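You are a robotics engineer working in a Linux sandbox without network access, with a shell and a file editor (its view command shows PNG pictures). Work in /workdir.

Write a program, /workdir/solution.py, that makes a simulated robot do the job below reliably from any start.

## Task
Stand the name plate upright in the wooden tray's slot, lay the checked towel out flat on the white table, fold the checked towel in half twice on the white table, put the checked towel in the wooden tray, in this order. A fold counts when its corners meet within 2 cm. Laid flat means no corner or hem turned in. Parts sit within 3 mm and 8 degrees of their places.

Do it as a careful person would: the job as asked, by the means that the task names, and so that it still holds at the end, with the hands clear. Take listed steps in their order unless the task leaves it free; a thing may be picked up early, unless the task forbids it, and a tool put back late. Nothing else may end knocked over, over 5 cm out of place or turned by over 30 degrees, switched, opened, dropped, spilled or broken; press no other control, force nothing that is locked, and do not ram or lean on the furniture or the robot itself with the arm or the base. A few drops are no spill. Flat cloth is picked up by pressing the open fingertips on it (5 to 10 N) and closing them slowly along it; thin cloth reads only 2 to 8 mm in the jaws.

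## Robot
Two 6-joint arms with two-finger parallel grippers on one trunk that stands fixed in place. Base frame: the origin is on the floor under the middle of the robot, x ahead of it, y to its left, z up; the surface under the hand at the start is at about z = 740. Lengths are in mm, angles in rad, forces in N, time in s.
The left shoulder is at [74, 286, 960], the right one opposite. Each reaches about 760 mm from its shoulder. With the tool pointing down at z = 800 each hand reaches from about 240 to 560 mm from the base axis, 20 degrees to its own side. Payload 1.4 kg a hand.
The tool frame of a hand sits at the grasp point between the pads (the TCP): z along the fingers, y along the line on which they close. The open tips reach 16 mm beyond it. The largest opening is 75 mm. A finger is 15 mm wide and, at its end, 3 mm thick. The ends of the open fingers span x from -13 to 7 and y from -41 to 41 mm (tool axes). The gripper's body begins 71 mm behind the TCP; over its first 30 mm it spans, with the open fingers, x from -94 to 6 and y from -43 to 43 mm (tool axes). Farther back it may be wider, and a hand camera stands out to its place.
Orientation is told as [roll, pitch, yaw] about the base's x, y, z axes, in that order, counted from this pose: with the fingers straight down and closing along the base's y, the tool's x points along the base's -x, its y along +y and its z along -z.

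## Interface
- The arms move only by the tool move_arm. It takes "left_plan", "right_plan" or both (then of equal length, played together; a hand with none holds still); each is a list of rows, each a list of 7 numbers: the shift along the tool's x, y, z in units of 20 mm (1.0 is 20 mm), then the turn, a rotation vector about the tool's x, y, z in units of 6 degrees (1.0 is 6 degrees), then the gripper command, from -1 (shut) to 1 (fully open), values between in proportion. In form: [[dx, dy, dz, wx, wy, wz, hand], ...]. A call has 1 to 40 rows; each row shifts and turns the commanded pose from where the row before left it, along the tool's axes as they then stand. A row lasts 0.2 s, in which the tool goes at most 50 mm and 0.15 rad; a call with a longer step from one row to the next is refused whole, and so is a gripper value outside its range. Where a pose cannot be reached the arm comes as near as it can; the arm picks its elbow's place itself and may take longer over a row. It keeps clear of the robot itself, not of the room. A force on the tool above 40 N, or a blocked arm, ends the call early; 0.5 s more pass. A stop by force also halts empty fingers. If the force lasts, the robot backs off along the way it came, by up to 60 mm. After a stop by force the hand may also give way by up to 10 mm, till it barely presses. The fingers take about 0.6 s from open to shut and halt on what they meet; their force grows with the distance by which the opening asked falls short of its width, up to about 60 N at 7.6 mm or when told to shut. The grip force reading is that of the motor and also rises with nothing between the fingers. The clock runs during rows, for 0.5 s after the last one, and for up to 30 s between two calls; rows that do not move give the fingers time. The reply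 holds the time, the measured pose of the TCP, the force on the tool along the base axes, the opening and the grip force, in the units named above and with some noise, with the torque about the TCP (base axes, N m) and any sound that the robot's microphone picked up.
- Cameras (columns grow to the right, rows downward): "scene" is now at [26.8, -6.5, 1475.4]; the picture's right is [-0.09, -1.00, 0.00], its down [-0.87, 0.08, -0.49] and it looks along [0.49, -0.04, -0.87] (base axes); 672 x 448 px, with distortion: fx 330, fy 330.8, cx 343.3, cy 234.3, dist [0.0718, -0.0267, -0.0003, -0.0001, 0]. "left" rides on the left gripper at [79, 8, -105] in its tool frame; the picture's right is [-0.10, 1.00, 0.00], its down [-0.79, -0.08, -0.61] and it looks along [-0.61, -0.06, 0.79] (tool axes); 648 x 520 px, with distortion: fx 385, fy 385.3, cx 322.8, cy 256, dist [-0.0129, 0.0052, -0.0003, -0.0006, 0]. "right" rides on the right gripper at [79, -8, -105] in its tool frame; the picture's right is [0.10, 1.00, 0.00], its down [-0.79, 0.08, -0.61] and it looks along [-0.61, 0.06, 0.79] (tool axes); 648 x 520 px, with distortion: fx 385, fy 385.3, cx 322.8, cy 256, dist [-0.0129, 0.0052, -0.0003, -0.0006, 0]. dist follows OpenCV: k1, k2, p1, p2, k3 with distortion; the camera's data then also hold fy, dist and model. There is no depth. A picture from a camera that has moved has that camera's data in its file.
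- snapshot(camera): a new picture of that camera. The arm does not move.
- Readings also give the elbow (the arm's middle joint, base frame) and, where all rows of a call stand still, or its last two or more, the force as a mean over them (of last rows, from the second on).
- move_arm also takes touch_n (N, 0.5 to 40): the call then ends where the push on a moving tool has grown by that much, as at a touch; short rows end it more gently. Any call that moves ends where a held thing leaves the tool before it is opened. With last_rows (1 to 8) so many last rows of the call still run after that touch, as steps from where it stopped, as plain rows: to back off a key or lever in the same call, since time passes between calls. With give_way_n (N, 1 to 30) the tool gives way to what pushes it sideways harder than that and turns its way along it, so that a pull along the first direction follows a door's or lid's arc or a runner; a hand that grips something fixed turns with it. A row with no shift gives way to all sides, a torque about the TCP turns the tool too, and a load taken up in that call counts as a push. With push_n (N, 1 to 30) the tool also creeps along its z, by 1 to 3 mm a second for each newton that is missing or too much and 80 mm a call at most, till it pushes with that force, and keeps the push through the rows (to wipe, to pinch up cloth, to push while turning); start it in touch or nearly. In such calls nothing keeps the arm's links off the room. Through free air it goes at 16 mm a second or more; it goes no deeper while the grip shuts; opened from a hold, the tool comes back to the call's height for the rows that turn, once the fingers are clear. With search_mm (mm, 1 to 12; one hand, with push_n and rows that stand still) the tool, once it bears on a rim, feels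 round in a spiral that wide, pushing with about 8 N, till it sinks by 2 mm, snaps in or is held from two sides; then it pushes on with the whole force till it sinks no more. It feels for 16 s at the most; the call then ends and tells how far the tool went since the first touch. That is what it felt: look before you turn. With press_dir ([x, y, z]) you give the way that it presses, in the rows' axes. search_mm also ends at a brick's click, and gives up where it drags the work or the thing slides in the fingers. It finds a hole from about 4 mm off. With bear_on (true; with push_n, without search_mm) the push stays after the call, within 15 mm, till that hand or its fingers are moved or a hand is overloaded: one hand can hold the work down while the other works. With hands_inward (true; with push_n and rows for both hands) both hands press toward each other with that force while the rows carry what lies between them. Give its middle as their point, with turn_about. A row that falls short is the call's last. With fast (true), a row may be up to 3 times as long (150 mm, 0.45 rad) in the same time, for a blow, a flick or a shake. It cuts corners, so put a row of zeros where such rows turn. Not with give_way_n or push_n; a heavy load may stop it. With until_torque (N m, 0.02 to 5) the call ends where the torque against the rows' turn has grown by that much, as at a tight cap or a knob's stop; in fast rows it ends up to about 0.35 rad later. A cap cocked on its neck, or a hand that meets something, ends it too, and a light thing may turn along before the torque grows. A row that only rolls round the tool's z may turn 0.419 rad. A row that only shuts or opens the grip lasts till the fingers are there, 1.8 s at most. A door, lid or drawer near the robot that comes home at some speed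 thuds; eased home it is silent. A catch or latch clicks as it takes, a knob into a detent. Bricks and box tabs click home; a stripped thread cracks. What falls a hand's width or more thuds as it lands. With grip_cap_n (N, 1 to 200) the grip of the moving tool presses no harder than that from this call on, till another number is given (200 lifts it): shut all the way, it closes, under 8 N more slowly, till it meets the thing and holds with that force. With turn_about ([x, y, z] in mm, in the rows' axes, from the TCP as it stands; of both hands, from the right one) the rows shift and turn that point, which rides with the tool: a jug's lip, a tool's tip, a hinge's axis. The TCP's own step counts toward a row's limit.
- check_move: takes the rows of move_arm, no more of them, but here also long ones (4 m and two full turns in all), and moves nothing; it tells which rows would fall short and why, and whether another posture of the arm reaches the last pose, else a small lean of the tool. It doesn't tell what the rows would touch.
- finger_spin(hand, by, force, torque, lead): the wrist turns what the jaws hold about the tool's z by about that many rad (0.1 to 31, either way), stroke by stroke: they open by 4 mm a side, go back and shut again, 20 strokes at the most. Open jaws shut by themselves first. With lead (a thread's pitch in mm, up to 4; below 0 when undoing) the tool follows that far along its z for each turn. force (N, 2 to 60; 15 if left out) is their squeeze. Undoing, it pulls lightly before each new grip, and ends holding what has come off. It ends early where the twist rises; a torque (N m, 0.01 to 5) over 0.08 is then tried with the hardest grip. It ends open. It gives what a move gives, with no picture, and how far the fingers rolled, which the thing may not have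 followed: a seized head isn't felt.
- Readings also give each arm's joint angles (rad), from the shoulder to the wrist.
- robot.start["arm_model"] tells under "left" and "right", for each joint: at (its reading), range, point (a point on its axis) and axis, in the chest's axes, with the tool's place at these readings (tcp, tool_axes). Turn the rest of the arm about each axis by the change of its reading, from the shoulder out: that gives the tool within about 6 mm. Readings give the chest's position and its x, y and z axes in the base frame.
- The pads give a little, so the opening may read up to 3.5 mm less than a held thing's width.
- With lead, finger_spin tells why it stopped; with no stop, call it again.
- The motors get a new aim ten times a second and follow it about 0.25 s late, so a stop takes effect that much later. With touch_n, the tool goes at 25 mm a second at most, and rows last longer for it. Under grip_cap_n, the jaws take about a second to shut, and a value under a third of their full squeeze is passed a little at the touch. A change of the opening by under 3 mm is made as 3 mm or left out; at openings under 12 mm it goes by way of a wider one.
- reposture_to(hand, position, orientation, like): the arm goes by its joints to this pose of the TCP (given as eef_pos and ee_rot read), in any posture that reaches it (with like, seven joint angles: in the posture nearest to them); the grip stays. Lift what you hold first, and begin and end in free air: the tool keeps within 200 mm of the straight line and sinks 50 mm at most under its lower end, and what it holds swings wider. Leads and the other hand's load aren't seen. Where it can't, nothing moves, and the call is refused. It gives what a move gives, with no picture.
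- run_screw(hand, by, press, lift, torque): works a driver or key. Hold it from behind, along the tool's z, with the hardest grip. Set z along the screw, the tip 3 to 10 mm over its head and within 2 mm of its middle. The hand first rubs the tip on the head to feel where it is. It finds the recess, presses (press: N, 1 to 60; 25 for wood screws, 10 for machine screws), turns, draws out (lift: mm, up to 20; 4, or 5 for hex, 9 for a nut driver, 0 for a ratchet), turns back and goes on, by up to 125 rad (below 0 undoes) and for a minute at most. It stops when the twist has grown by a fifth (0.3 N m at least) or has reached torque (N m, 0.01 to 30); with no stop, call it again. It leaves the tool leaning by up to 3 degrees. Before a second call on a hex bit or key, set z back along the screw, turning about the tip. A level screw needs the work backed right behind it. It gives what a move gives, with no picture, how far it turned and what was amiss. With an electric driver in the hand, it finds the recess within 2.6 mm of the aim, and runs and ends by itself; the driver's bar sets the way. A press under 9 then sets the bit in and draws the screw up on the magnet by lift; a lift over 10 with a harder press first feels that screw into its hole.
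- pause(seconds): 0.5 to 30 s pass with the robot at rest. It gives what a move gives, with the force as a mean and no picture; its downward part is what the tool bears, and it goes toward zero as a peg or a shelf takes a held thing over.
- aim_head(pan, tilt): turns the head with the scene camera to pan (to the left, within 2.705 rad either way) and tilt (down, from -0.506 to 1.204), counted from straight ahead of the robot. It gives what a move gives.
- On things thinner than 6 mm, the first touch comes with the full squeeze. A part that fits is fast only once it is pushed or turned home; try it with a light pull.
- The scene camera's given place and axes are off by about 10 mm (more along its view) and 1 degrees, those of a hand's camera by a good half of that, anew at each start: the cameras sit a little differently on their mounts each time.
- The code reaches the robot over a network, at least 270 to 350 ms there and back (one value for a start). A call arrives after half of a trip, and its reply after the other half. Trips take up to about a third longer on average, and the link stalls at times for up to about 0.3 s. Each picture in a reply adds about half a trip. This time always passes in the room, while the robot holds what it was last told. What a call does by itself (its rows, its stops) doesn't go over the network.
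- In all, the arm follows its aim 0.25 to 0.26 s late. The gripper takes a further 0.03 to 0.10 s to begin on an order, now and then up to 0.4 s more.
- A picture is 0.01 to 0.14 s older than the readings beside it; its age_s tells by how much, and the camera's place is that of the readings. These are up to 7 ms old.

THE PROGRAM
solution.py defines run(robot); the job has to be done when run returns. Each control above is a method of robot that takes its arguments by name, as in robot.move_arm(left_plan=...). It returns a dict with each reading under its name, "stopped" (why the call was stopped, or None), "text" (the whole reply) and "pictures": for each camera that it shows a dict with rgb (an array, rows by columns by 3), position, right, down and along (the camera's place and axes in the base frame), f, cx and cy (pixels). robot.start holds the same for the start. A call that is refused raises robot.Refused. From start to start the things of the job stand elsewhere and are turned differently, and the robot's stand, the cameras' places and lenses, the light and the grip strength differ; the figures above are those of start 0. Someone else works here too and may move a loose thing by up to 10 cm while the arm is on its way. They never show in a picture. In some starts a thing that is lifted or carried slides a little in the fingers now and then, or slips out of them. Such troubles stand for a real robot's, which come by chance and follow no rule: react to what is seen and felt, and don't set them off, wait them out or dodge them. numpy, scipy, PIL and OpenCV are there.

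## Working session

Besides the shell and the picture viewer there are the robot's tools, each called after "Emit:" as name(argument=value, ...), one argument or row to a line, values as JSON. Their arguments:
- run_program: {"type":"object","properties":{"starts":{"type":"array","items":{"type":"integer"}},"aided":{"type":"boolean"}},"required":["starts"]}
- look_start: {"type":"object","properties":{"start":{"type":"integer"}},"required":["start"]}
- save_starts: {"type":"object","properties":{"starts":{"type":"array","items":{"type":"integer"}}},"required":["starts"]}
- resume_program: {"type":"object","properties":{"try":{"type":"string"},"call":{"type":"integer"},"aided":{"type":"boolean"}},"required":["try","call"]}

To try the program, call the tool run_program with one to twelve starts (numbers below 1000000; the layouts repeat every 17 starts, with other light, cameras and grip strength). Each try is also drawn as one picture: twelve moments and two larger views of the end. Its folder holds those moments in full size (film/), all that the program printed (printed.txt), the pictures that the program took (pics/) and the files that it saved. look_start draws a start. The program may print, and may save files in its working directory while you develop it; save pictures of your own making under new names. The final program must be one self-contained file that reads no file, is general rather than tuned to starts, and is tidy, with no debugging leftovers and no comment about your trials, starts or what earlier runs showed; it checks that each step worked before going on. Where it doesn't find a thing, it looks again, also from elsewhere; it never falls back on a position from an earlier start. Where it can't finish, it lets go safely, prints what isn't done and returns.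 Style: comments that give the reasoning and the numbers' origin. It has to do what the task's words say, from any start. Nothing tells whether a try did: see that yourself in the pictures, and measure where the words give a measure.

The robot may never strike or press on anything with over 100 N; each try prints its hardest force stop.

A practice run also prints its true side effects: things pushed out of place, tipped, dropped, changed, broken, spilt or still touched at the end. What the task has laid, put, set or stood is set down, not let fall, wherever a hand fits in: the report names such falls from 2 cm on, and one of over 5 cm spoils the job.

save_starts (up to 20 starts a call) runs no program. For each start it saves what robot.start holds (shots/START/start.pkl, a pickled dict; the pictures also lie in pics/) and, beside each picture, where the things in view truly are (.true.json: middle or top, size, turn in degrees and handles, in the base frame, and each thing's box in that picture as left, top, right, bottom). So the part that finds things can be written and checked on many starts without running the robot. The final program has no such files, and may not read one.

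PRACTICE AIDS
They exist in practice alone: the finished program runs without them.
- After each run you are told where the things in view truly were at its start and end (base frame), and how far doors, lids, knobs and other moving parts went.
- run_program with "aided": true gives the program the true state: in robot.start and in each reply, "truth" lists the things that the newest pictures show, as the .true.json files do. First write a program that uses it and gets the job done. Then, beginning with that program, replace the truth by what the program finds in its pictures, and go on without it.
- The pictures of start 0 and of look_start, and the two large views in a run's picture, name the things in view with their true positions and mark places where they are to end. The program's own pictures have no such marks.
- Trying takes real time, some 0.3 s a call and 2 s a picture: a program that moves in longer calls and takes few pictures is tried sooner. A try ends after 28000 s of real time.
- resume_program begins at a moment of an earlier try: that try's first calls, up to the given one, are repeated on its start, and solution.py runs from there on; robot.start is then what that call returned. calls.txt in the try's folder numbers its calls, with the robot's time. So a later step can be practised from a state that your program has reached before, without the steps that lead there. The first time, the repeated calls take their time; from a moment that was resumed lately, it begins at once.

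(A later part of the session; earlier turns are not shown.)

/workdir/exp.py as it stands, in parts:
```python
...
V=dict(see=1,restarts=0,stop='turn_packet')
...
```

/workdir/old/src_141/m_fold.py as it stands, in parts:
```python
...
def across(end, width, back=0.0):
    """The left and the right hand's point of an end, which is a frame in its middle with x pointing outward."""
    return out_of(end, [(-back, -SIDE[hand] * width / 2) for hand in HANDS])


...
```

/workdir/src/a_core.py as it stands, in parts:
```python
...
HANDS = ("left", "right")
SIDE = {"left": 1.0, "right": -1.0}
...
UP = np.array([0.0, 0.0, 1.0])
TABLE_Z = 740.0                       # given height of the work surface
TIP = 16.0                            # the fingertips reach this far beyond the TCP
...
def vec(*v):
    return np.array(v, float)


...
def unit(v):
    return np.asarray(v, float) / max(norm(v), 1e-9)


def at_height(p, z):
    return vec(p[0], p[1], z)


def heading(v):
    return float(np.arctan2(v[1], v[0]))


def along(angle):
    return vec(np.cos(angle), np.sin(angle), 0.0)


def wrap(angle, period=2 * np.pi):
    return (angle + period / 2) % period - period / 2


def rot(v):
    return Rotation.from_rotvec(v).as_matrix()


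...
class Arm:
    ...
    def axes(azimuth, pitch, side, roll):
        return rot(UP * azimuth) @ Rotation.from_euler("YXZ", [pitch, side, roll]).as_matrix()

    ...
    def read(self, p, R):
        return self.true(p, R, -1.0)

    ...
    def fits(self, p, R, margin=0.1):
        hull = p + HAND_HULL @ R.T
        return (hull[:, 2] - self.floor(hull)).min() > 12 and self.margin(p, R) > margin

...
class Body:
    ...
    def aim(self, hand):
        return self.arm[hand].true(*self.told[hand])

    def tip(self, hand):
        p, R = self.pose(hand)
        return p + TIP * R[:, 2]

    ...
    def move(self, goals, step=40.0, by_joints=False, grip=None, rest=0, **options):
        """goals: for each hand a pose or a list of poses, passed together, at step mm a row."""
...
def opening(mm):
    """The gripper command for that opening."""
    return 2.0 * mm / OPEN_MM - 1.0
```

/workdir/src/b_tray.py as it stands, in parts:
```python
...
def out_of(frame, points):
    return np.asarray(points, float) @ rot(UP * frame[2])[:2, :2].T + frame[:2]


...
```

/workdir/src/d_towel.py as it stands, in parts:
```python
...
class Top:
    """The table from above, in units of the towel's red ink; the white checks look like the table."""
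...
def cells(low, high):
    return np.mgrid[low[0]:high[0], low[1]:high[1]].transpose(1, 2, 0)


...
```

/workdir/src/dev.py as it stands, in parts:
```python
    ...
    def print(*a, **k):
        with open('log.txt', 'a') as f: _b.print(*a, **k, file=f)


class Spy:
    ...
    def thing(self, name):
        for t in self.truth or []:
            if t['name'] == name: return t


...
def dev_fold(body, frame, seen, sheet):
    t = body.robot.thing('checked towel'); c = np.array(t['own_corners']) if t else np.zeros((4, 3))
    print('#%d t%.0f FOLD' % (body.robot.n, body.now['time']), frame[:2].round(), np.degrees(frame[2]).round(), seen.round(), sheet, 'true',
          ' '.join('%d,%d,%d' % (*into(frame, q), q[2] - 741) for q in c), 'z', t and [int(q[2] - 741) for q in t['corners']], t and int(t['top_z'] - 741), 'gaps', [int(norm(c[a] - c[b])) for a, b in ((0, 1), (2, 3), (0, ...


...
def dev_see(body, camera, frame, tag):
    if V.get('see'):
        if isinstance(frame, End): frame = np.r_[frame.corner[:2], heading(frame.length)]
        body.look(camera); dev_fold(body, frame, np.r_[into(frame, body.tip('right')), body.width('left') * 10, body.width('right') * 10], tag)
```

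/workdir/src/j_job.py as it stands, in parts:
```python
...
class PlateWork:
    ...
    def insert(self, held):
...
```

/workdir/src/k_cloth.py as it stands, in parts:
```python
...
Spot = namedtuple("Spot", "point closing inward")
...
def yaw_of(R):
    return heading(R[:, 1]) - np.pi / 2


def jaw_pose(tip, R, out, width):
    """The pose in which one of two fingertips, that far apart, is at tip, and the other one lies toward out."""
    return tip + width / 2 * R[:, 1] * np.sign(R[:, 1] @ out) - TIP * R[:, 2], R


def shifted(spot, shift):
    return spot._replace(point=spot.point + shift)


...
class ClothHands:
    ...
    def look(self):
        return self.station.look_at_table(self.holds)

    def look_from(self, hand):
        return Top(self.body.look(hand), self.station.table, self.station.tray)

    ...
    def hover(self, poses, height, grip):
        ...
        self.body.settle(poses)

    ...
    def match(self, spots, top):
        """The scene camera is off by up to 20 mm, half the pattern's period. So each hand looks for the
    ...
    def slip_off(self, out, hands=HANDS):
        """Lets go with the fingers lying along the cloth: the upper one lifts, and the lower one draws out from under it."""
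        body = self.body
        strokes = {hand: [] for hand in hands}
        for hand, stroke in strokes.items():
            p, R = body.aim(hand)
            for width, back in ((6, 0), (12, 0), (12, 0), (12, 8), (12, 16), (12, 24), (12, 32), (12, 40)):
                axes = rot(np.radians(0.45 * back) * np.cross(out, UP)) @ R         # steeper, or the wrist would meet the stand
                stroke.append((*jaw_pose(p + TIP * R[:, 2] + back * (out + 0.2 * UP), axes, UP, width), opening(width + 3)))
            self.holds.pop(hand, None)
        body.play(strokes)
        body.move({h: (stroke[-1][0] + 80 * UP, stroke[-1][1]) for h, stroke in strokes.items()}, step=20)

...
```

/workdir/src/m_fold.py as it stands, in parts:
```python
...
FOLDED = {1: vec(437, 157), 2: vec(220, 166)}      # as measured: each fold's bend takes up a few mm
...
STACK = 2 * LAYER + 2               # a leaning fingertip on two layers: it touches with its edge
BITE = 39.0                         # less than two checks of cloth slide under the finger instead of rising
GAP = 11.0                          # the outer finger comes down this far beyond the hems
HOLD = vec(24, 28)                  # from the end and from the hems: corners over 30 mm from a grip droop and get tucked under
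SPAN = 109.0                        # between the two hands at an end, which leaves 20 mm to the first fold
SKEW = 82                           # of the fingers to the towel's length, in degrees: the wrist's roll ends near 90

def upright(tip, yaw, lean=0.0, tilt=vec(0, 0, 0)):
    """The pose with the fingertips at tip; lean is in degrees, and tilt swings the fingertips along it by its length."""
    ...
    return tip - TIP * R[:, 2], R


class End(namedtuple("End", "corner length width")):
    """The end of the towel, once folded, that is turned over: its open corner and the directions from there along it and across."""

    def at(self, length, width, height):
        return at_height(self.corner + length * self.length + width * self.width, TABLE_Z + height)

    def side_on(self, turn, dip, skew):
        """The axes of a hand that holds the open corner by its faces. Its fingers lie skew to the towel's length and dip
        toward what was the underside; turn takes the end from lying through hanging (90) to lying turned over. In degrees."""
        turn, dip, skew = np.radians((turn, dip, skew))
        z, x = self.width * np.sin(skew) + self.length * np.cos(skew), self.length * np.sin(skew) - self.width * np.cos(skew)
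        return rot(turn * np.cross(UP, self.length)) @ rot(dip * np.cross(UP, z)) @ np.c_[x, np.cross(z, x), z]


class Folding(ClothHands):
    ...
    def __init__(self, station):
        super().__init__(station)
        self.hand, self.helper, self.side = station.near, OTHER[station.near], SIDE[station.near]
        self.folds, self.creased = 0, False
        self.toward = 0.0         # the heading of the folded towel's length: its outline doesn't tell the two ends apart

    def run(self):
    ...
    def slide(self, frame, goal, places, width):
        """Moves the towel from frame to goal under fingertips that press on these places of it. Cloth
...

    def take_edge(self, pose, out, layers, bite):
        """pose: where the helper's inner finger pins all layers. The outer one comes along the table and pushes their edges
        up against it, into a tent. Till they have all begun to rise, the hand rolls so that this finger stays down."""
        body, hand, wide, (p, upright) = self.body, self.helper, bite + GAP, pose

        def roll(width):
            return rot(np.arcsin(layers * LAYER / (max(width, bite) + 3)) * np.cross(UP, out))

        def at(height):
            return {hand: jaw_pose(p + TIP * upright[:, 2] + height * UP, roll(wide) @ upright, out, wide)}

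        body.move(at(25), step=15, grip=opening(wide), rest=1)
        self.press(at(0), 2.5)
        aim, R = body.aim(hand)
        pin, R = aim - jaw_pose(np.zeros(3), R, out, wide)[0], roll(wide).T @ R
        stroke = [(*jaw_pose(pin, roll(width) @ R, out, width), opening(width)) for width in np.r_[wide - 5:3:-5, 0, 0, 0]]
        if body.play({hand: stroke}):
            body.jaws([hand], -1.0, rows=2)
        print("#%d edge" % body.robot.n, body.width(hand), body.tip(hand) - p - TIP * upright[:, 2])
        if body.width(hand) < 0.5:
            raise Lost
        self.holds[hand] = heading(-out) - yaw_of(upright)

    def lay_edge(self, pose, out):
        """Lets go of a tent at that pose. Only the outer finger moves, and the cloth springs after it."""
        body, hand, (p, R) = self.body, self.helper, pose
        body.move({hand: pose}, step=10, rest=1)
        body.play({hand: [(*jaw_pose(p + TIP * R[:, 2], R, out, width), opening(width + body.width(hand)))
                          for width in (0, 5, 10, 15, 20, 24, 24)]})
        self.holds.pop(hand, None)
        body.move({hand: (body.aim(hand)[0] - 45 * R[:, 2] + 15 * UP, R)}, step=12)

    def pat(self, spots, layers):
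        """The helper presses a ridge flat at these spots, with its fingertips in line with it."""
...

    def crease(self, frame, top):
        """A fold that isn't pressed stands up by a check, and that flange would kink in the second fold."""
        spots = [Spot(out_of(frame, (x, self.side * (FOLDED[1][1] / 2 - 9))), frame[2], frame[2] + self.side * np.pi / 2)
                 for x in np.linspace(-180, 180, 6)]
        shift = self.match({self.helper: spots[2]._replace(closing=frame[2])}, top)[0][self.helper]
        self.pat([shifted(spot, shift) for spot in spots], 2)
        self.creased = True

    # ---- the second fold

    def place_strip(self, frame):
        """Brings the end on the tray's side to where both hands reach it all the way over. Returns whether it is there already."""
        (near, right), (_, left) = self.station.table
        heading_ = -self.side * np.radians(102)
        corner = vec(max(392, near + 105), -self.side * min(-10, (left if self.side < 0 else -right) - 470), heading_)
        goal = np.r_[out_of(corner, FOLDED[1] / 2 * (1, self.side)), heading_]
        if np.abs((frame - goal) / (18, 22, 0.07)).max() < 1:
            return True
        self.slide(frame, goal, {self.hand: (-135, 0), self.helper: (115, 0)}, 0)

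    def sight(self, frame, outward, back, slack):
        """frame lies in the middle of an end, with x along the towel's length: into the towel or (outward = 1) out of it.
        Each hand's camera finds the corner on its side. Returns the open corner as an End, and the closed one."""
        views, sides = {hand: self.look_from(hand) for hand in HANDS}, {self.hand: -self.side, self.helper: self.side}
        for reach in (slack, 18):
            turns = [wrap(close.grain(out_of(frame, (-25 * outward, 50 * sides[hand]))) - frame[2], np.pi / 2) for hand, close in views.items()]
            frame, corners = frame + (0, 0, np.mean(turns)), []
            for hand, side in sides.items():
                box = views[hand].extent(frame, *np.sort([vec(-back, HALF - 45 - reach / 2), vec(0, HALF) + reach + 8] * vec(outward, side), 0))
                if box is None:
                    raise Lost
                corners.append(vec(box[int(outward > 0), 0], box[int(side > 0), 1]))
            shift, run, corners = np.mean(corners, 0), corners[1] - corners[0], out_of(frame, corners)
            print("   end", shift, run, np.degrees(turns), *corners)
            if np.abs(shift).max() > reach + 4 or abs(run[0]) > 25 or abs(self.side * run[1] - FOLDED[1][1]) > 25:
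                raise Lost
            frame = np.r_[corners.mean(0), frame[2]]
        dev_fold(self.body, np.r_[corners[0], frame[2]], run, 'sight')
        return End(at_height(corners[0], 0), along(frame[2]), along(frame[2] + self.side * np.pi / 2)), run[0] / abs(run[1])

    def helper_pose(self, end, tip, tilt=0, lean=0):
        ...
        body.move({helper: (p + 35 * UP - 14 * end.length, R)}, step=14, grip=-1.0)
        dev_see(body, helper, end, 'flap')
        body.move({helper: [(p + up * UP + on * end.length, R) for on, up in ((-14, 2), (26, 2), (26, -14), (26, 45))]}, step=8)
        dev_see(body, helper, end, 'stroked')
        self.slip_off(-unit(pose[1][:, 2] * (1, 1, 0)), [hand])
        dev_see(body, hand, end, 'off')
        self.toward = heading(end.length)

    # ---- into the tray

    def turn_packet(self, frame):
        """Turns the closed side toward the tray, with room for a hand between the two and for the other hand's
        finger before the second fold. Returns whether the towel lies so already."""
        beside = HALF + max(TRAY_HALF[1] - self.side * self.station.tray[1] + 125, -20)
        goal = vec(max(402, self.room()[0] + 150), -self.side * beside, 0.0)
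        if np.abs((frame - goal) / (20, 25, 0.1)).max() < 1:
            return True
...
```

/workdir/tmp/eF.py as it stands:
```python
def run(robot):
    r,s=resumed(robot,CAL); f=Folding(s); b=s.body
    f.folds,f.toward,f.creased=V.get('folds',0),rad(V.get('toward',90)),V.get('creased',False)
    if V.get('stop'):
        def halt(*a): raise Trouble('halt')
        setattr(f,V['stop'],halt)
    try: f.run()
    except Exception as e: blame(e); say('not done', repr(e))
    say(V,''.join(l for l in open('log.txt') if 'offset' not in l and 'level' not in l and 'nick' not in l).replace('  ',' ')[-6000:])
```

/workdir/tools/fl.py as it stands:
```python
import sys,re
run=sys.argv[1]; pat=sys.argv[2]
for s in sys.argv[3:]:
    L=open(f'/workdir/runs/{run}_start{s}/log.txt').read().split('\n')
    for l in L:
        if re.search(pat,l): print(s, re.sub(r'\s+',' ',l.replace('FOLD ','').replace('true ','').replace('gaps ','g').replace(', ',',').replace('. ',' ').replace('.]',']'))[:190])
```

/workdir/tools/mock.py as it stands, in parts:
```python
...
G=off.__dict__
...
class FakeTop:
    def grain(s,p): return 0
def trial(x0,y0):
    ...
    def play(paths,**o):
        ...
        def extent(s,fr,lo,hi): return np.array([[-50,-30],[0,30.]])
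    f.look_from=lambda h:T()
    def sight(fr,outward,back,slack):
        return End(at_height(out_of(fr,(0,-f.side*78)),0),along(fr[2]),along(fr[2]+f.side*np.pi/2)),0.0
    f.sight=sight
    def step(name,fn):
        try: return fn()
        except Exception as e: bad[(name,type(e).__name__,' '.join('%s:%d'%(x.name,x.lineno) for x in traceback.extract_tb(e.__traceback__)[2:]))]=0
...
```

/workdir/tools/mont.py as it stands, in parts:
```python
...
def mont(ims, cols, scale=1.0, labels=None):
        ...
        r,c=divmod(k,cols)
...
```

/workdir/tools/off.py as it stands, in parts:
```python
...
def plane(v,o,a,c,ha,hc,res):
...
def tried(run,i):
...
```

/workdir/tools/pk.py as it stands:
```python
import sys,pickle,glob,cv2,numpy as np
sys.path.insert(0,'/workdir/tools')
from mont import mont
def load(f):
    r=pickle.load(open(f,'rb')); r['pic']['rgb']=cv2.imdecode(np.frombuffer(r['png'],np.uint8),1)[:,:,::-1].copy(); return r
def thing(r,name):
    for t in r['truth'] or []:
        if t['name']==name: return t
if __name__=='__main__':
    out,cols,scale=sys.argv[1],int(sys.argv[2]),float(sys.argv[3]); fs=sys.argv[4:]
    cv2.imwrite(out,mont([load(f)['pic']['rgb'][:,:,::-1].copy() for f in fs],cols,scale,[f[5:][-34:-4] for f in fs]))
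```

```bash
cd /workdir; ls runs/142_start5/*.pkl | xargs -n1 basename | tr '\n' ' '; python tools/pk.py tmp/a.png 4 0.8 runs/142_start5/s0{51,52,61,67,78,80,81,82,85,90,92,95}_*.pkl; head -40 runs/142_start5/log.txt | grep -v -E "offset|level|nick" | cut -c1-200
```

```text
cal.pkl s002_scene.pkl s004_right.pkl s006_right.pkl s008_left.pkl s010_left.pkl s012_left.pkl s013_right.pkl s015_left.pkl s016_right.pkl s033_scene.pkl s039_scene.pkl s041_left.pkl s043_left.pkl s049_scene.pkl s051_left.pkl s052_right.pkl s061_right.pkl s067_right.pkl s078_scene.pkl s080_scene.pkl s081_left.pkl s082_right.pkl s085_right.pkl s090_left.pkl s092_left.pkl s095_right.pkl s098_scene.pkl #2 t282 open 1.0(0,0,2,2) [88] 0.07 0.07 0.20 0.20 faults 0 slack 3
   flanks [1.1 0.3]
   flanks [-0.6 -0.8]
   miss [ 2.4 -2.3  0. ] [ 6.5 -0.8  0. ]
   miss [ 1.2 -0.3  0. ] [ 0.6 -0.4  0. ]
#23 l 418,153 y-90 w2.0 c3 d153
#23 r 420,-151 y90 w2.3 c0 d149
  span 320 lag 6
   topple [(array([482.1, 215.6, 804.4]), np.float64(0.0)), (array([484.7, -96.9, 802.7]), np.float64(0.0))]
  settle l 20 0.5
  settle r 31 0.8
#33 t342 FOLD [458.  62.] 89.0 [434. 163.] packet1 true -221,81,0 -218,87,1 216,86,3 210,83,0 z [2, 3, 1, 15] 15 gaps [6, 7, 432, 435, 438, 429]
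#39 t361 FOLD [428. 212.] 103.0 [435. 164.] packet1 true -221,80,0 -217,87,1 216,87,3 210,84,0 z [1, 3, 1, 15] 15 gaps [7, 7, 431, 433, 437, 428]
#49 t391 FOLD [428. 212.] 103.0 [435. 165.] packet1 true -221,80,0 -218,87,1 215,86,3 210,83,0 z [0, 3, 1, 13] 13 gaps [7, 7, 431, 434, 437, 429]
   end [-2.8 -1. ] [  -9.4 -158.8] [0.  1.5] [400.2 -17.8] [556.7  10.8]
   end [-0.1  0.1] [  -9.2 -159. ] [-0.9  0.6] [400.  -17.7] [556.7  10.6]
#52 t397 FOLD [400. -18.] 104.0 [  -9. -159.] sight true -3,1,0 -1,8,1 433,3,3 427,0,0 z [0, 3, 1, 13] 13 gaps [7, 7, 431, 434, 437, 429]
   miss [ 3.1  0.3 -0. ]
#58 edge 6.6 [  9.1 -13.1  -1.2]
#61 t416 FOLD [400. -18.] 104.0 [ 68. -37.  66. 421.] under true 8,-52,35 6,-39,42 422,3,3 417,1,0 z [1, 3, 42, 59] 70 gaps [14, 5, 413, 419, 418, 415]
#67 t426 FOLD [400. -18.] 104.0 [ 24. -33. 308.  27.] faces true -18,-17,17 -15,-18,17 421,4,3 416,2,0 z [1, 3, 17, 5] 22 gaps [4, 5, 436, 437, 441, 432]
```

View /workdir/tmp/a.png

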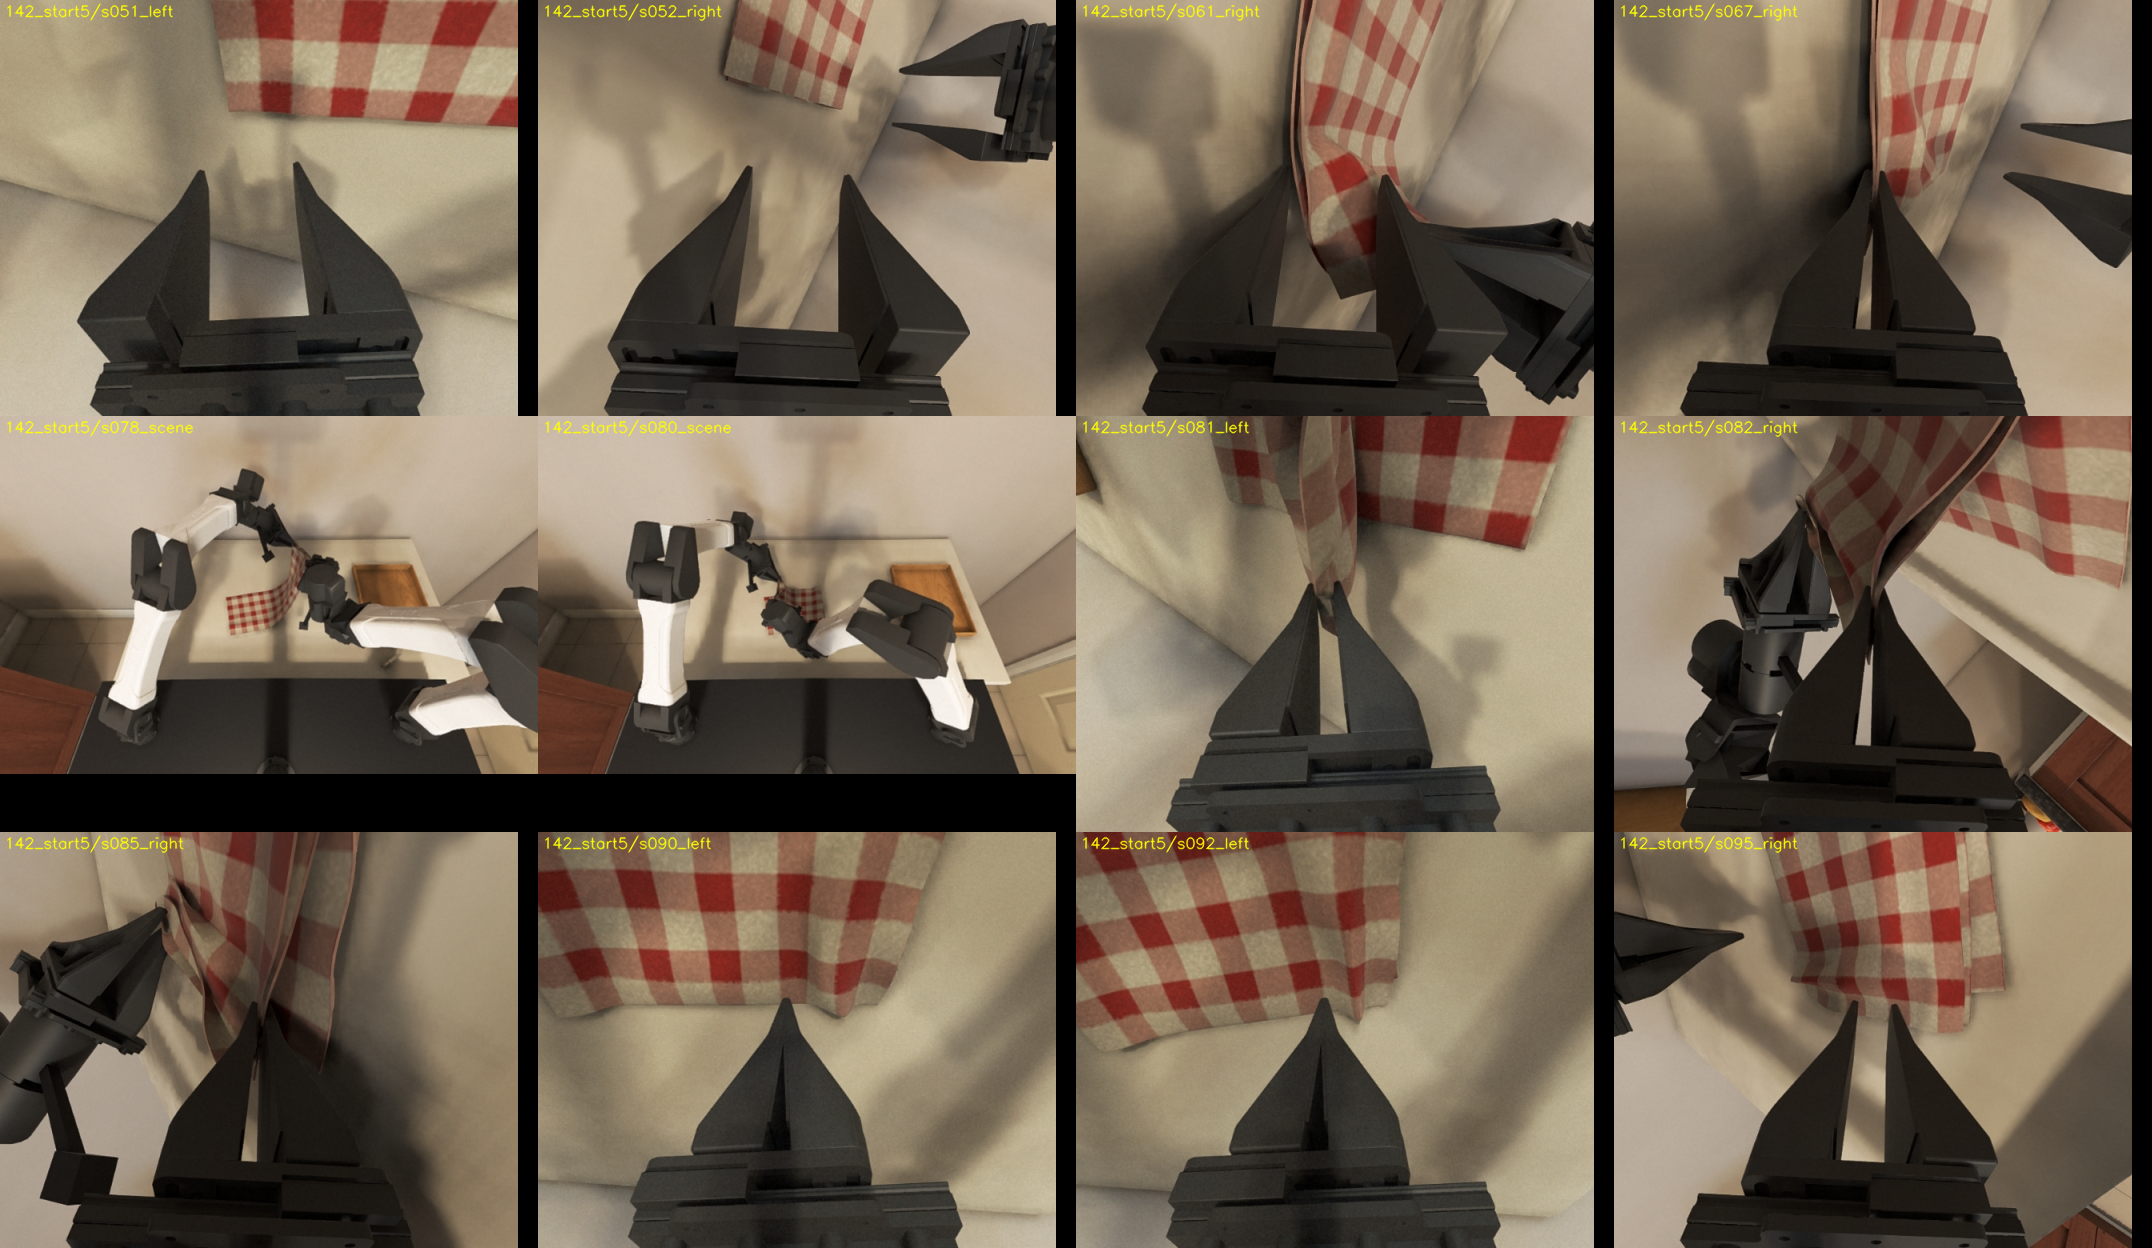

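```bash
cd /workdir; python tools/fl.py 141 'edge|under |faces ' 7 9 10 0 | cut -c1-170; cat > tmp/t1.py <<'E'
import sys; sys.path.insert(0,'tools')
from off import *
b,vs,t=tried('142',5)
ims=[]
for k in (52,81,82,85,98):
    v=vs[k]; tw=thing(v.rec,'checked towel'); tc=np.array(tw['own_corners'])
    c=vec(420,-10,741.5) if k==52 else vec(400,110,741.5); im=plane(v,c,vec(0,-1,0),vec(-1,0,0),170,170,0.8)
    for q in tc: cv2.circle(im,(int((170-q[1]+c[1])/0.8),int((170-q[0]+c[0])/0.8)),3,(255,0,0),-1)
    ims.append(im); print(k,v.p,v.R[:,2])
cv2.imwrite('tmp/a.png',mont(ims,5))
E
python tmp/t1.py
```

```text
7 #205 edge 4.2 [ 0.1 -7.8 -0.6]
7 #208 t488 [357 14] -141.0 [-69 41 42 418] under -13,60,37 -2,49,27 -415,77,0 -408,76,5 z [3,47,27,0] 72 g[18,8,396,414,403,407]
7 #214 t500 [357 14] -141.0 [-39 47 283 24] faces 17,64,13 13,60,9 -415,77,0 -408,76,5 z [3,1,13,0] 26 g[7,8,426,429,433,422]
7 #219 edge 4.0 [-5.5 -2.4 -1 ]
7 #283 edge 2.4 [ 2.7 -3.8 -0 ]
9 #205 edge 4.1 [ 0.8 -9.5 -1.4]
9 #208 t463 [345 28] -146.0 [-69 46 41 423] under -17,65,49 -9,59,44 -427,43,0 -420,46,2 z [7,40,44,0] 71 g[11,7,406,420,413,413]
9 #214 t474 [345 28] -146.0 [-36 47 283 29] faces 8,62,26 4,65,26 -427,43,0 -420,46,2 z [7,0,26,0] 29 g[5,7,430,433,437,426]
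9 #222 edge 6.6 [-4.6 -8.4 -1.7]
9 #280 edge 6.7 [-2.5 -5.5 -2.2]
10 #206 edge 4.0 [ 0.1 -4.8 1.5]
10 #209 t492 [320 28] -143.0 [-70 45 40 420] under -27,75,53 -23,69,49 -431,71,0 -429,70,3 z [2,16,53,0] 65 g[8,3,404,410,407,408]
10 #215 t503 [320 28] -143.0 [-39 54 275 23] faces 1,76,31 0,73,28 -431,71,0 -429,70,3 z [2,0,31,0] 32 g[4,3,431,433,434,430]
10 #222 edge 3.6 [-3.2 -1.7 1.3]
10 #276 edge 5.0 [-3 -3.1 0.1]
0 #205 edge 6.1 [-0.9 -7.3 -1 ]
0 #208 t456 [345 20] -141.0 [-71 42 61 418] under -18,61,50 -15,59,39 -428,73,0 -420,73,4 z [8,38,39,0] 68 g[11,8,404,414,413,406]
0 #214 t467 [345 20] -141.0 [-40 49 300 27] faces 18,58,17 8,61,14 -406,85,0 -402,83,4 z [6,1,17,0] 28 g[11,6,421,415,426,410]
0 #222 edge 3.0 [-2.8 -2.8 -1 ]
0 #282 edge 3.4 [-1.7 -2.5 -2.2]
52 [265.4 -42.8 871. ] [ 0.9 -0.1 -0.4]
81 [412.  169.1 908.1] [ 0.7 -0.3 -0.6]
82 [316.9 -22.8 837.5] [0.6 0.8 0. ]
85 [281.8  61.8 829.6] [ 0.6  0.7 -0.5]
98 [  22.8    5.  1482.4] [ 0.5 -0.  -0.9]
```

View /workdir/tmp/a.png

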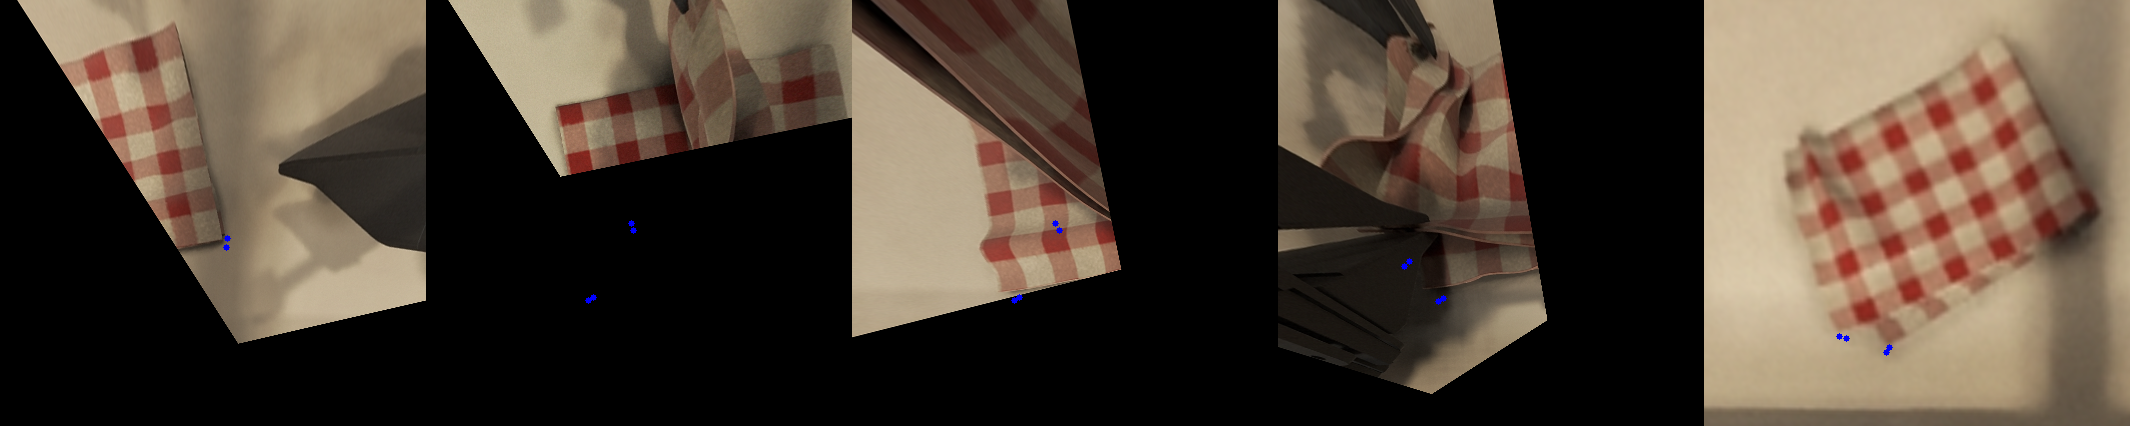

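```bash
cd /workdir; python - <<'E'
s=open('src/m_fold.py').read()
a=s.index('    def crease(self'); b=s.index('    # ---- into the tray')
s=s[:a]+'''    def crease(self, frame, top):
        """A fold that isn't pressed stands up by a check, and that flange would kink in the second fold."""
        spots = [Spot(out_of(frame, (x, self.side * (FOLDED[1][1] / 2 - 9))), frame[2], frame[2] + self.side * np.pi / 2)
                 for x in np.linspace(-180, 180, 6)]
        self.shift = self.match({self.helper: spots[2]}, top)[0][self.helper]
        self.pat([shifted(spot, self.shift) for spot in spots], 2)
        self.creased = True

    # ---- the second fold

    def place_strip(self, frame):
        """Brings the end on the tray's side to where both hands reach it all the way over. Returns whether it is there already."""
        (near, right), (_, left) = self.station.table
        heading_ = -self.side * np.radians(102)
        corner = vec(max(392, near + 105), -self.side * min(-10, (left if self.side < 0 else -right) - 470), heading_)
        goal = np.r_[out_of(corner, FOLDED[1] / 2 * (1, self.side)), heading_]
        if np.abs((frame - goal) / (18, 22, 0.07)).max() < 1:
            return True
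        self.slide(frame, goal, {self.hand: (-135, 0), self.helper: (115, 0)}, 0)

    def corner(self, view, end, outward, closed, reach):
        """Where the open or the closed corner shows, along and across that end, which faces along the towel's length
        (outward = 1) or against it."""
        width, side = FOLDED[1][1] * closed, self.side * (1 if closed else -1)
        frame = np.r_[end.at(0, width, 0)[:2], heading(end.length)]
        box = view.extent(frame, *np.sort([vec(-45, -45) - reach / 2, vec(8, 8) + reach] * vec(outward, side), 0))
        if box is None:
            raise Lost
        return vec(box[int(outward > 0), 0], self.side * box[int(side > 0), 1] + width)

    def sight(self, views, end, outward, slack):
        """Finds that end anew, with a view of its open corner and one of its closed corner."""
        for reach in (slack, 18):
            turn = np.mean([wrap(view.grain(end.at(-25 * outward, width, 0)[:2]) - heading(end.length), np.pi / 2)
                            for view, width in zip(views, (45, 125))])
            end = End(end.corner, rot(turn * UP) @ end.length, rot(turn * UP) @ end.width)
            first, last = (self.corner(view, end, outward, closed, reach) for closed, view in enumerate(views))
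            print("   end", first, last, np.degrees(turn))
            if np.abs(first).max() > reach + 4 or np.abs(last - first - (0, FOLDED[1][1])).max() > 25:
                raise Lost
            end = End(end.at(*first, 0), end.length, end.width, last - first)
        dev_fold(self.body, np.r_[end.corner[:2], heading(end.length)], end.closed, 'sight')
        return end

    def helper_pose(self, end, tip, tilt=0, lean=0):
        """The helper's pose with its jaws closing along the towel's length. It leans away from the robot, and tilts
        away from its shoulder, as wished or as far as its reach needs."""
        grid = cells((0, -3), (15, 6)).reshape(-1, 2) * 5
        for angle, leaning in grid[np.argsort(((grid - (tilt, lean)) ** 2) @ (1 if tilt else 99, 2), kind="stable")]:
            pose = upright(tip, heading(end.width), leaning, -np.radians(angle) * end.length)
            spare = 0 if tilt else 45 * UP - 40 * end.length        # to come down from above with the jaws open
            if all(self.body.arm[self.helper].fits(pose[0] + off, pose[1], 0.12) for off in (0, spare)):
                return pose
        raise OutOfReach

    def hand_pose(self, end, tip, turn, skew=SKEW, width=4):
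        """The pose of the hand that holds the faces, with its lower fingertip at tip. Near the table it dips by 35 degrees,
        for its body's sake."""
        grid = cells((-6, -3), (7, 8)).reshape(-1, 2) * 3
        cos = np.cos(np.radians(turn))
        for more, askew in grid[np.argsort((grid ** 2) @ (1, 2), kind="stable")]:
            R = end.side_on(turn, 35 * np.sign(cos) * abs(cos) ** 0.6 + more, skew + askew)
            pose = jaw_pose(tip, R, UP, width * abs(cos))
            if self.body.arm[self.hand].fits(*pose, 0.12):
                return pose
        raise OutOfReach

    def second_fold(self, frame):
        """Both hands turn one end over onto the other. No open corner hangs free meanwhile: one that
        does gets tucked under as it lands."""
        end = End(at_height(out_of(frame, -FOLDED[1] / 2 * (1, self.side)) + self.shift, 0),
                  along(frame[2]), along(frame[2] + self.side * np.pi / 2))
        self.hover({self.hand: self.hand_pose(end, end.at(-25, -25, 50), 0, 70, 42),
                    self.helper: self.helper_pose(end, end.at(20, 145, 60))}, 0, opening(42))
        end = self.sight([self.look_from(self.hand), self.look_from(self.helper)], end, -1, 30)
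        try:
            end, holds = self.take_end(end)
        except Lost:
            if self.hand in self.holds:
                self.slip_off(-end.width, [self.hand])
            raise
        self.land(self.turn_over(end, holds), holds)

    def take_end(self, end):
        """The helper lifts the end near its open side, and the other hand slips a finger into the arch that this makes.
        Then the helper lets go, and takes the closed side in a tent. Returns the end, and both grips' places on it."""
        body, hand, helper, wide = self.body, self.hand, self.helper, 42

        def lying(length, width, height, skew=70, gap=wide):
            return self.hand_pose(end, end.at(length, width, height), 0, skew, gap)

        p, R = self.helper_pose(end, end.at(BITE + 58 * end.closed[0] / end.closed[1], 58, STACK), lean=-10)
        body.move({helper: (p + 45 * UP, R)}, step=20)
        skid = self.take_edge((p, R), -end.length, 2, BITE) @ end.length
        p, end = p + skid * end.length, end._replace(corner=end.at(skid, 0, 0))
        body.move({helper: (p + 52 * UP + 10 * end.length, R), hand: lying(-15, -30, 28)}, step=10)
        body.move({hand: [lying(66, -27, 8), lying(66, -12, 4), lying(66, 34, 4)]}, step=10, rest=1)      # where the arch is highest
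        dev_see(body, hand, end, 'under')
        self.lay_edge((p + 36 * UP + 4 * end.length, R), -end.length)
        body.move({helper: self.helper_pose(end, end.at(-5, 62, 75)), hand: lying(*HOLD, 5, SKEW)}, step=8)
        body.play({hand: [(*lying(*HOLD, 6, SKEW, width + 3), opening(width)) for width in np.r_[wide - 8:0:-8, 0, 0, 0]],
                   helper: [(*body.aim(helper), 1.0)]})
        self.holds[hand] = 0.0
        dev_see(body, hand, end, 'faces')
        if body.width(hand) < 0.5:
            raise Lost
        end = self.sight([self.look_from(helper)] * 2, end, -1, 24)
        hold, tent = vec(end.length, end.width) @ (body.tip(hand) - end.corner), end.closed + (BITE, -20)
        print("   hold", hold, tent)
        pose = self.helper_pose(end, end.at(*tent, STACK))
        body.move({helper: (pose[0] + 50 * UP, pose[1])}, step=20)
        self.take_edge(pose, -end.length, 2, BITE)
        return end, {hand: hold, helper: tent}

    def carry_end(self, end, holds, way, step):
        """way: how far along the towel the open corner's hold is, its height, by how much it is turned, and the helper's tilt."""
        body, goals, (hold, tent) = self.body, {self.hand: [], self.helper: []}, holds.values()
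        for length, height, turn, tilt in way:
            foot = (tent - hold)[0] * along(np.radians(turn))        # what is farther from the end hangs lower
            goals[self.hand].append(self.hand_pose(end, end.at(length, hold[1], height), turn))
            goals[self.helper].append(self.helper_pose(end, end.at(length + foot[0], tent[1] - 3, height - foot[1]), tilt))
        stopped = body.move(goals, step=step)
        print("   w", [body.width(hand) for hand in HANDS], stopped)
        if stopped:
            raise Lost

    def turn_over(self, end, holds):
        """The hands don't reach across the whole length, so they first drag the other end toward them. It then stays
        where the scene camera sees it. Returns that end."""
        inset = holds[self.hand][0]
        self.carry_end(end, holds, [(inset, 28, 12, 5), (inset - 8, 80, 38, 15)], 10)
        self.carry_end(end, holds, [(inset - 50, 165, 58, 30), (inset - 110, 225, 72, 40)], 16)
        end = end._replace(corner=end.at(180, 0, 0) - at_height(self.shift, 0))
        try:
            end = self.sight([Top(self.body.look("scene"), self.station.table, self.station.tray)] * 2, end, 1, 45)
            self.folds = 2
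        except Lost:
            self.folds = 0
        end = end._replace(corner=end.corner + at_height(self.shift, 0))
        # A little above the diagonal on which the upper half would hang straight down.
        half = FOLDED[1][0] / 2 - inset
        self.carry_end(end, holds, [(-inset - V.get('short', 2) - s * half, 14 + s ** 0.7 * (half - 6), 180 - 92 * s ** 0.6, 45 - 10 * (s > 0.2))
                                    for s in (1.1, 0.8, 0.6, 0.42, 0.27, 0.15, 0.06, 0)], 13)
        return end

    def land(self, end, holds):
        """The tent's outer half is left folded back. The helper strokes it out while the other hand still holds on."""
        body, hand, helper = self.body, self.hand, self.helper
        dev_see(body, hand, end, 'low')
        foot = at_height(body.aim(helper)[0] + TIP * body.aim(helper)[1][:, 2], TABLE_Z + STACK + 6)
        self.lay_edge(self.helper_pose(end, foot, 45), -end.length)
        p, R = self.helper_pose(end, foot)
        body.move({helper: (p + 35 * UP - 14 * end.length, R)}, step=14, grip=-1.0)
        dev_see(body, helper, end, 'flap')
        body.move({helper: [(p + up * UP + on * end.length, R) for on, up in ((-14, 2), (24, 2), (24, -14), (24, 45))]}, step=8)
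        dev_see(body, helper, end, 'stroked')
        self.slip_off(-unit(body.aim(hand)[1][:, 2] * (1, 1, 0)), [hand])
        dev_see(body, hand, end, 'off')
        self.toward = heading(end.length)

'''+s[b:]
s=s.replace('''class End(namedtuple("End", "corner length width")):
    """The end of the towel, once folded, that is turned over: its open corner and the directions from there along it and across."""''','''class End(namedtuple("End", "corner length width closed", defaults=[vec(0, FOLDED[1][1])])):
    """An end of the towel, once folded: its open corner, the directions along the towel and across it, and how far
    in these the closed corner lies."""''')
s=s.replace("HOLD = vec(24, 28) ","HOLD = vec(24, 38) ").replace("SPAN = 109.0                        # between the two hands at an end, which leaves 20 mm to the first fold\n","")
s=s.replace("        self.folds, self.creased = 0, False\n","        self.folds, self.creased = 0, False\n        self.shift = vec(0, 0)    # from the scene camera's view to the helper's, in the middle of the table\n")
s=s.replace('''        print("#%d edge" % body.robot.n, body.width(hand), body.tip(hand) - p - TIP * upright[:, 2])''','''        skid = body.tip(hand) - body.aim(hand)[0] - TIP * R[:, 2]
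        print("#%d edge" % body.robot.n, body.width(hand), body.tip(hand) - p - TIP * upright[:, 2], skid)''')
s=s.replace('''        self.holds[hand] = heading(-out) - yaw_of(upright)
''','''        self.holds[hand] = heading(-out) - yaw_of(axes)
        return body.tip(hand) - p - TIP * axes[:, 2] - 3 * out
''')
a=s.index('    def take_edge'); b=s.index('    def lay_edge')
s=s[:a]+s[a:b].replace('upright','axes')+s[b:]
open('src/m_fold.py','w').write(s)
s=open('src/k_cloth.py').read()
s=s.replace("back * (out + 0.2 * UP)","back * (out + 0.25 * UP)").replace("np.radians(0.45 * back)","np.radians(0.3 * back)").replace("(stroke[-1][0] + 80 * UP, stroke[-1][1])","(stroke[-1][0] + vec(0, 40 * SIDE[h], 70), stroke[-1][1])")
open('src/k_cloth.py','w').write(s)
s=open('tools/mock.py').read()
a=s.index("    def sight(fr"); b=s.index("    def step(")
s=s[:a]+'''    f.sight=lambda views,end,*a:end
    G['Top']=lambda *a:None; b.look=lambda c:None
'''+s[b:]
open('tools/mock.py','w').write(s)
E
python tools/mock.py 1 | cut -c1-500; grep -h offset runs/142_start5/log.txt | tail -2; sed -i 's/f.folds,f.toward,f.creased=/f.shift=vec(*V.get("shift",(0,0))); f.folds,f.toward,f.creased=/' tmp/eF.py
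```

```text
185 -308 [402.   58.5   0. ] {('take_end:2204', 'right'): (0.15, 34.0, 40.0), ('stow:2323', 'right'): (0.82, 5.0, 275.0)}
285 -308 [435.   58.5   0. ] {('take_end:2204', 'right'): (0.15, 34.0, 40.0), ('stow:2323', 'right'): (0.28, 5.0, 370.0)}
135 -308 [402.   58.5   0. ] {('take_end:2204', 'right'): (0.15, 34.0, 40.0), ('stow:2323', 'right'): (0.81, 5.0, 226.0)}
185 -158 [402.   58.5   0. ] {('take_end:2204', 'right'): (0.15, 34.0, 40.0), ('stow:2323', 'right'): (0.93, 5.0, 263.0)}
285 -158 [435.   58.5   0. ] {('take_end:2204', 'right'): (0.15, 34.0, 40.0), ('stow:2323', 'right'): (0.87, 5.0, 354.0)}
235 -358 [402.   58.5   0. ] {('take_end:2204', 'right'): (0.19, 34.0, 37.0), ('stow:2323', 'right'): (0.39, 5.0, 325.0)}
135 -158 [402.   58.5   0. ] {('take_end:2204', 'right'): (0.15, 34.0, 40.0), ('stow:2323', 'right'): (0.86, 5.0, 219.0)}
   offset [-6. -2.] 0.98 240
   offset [-4. -2.] 0.98 70
```

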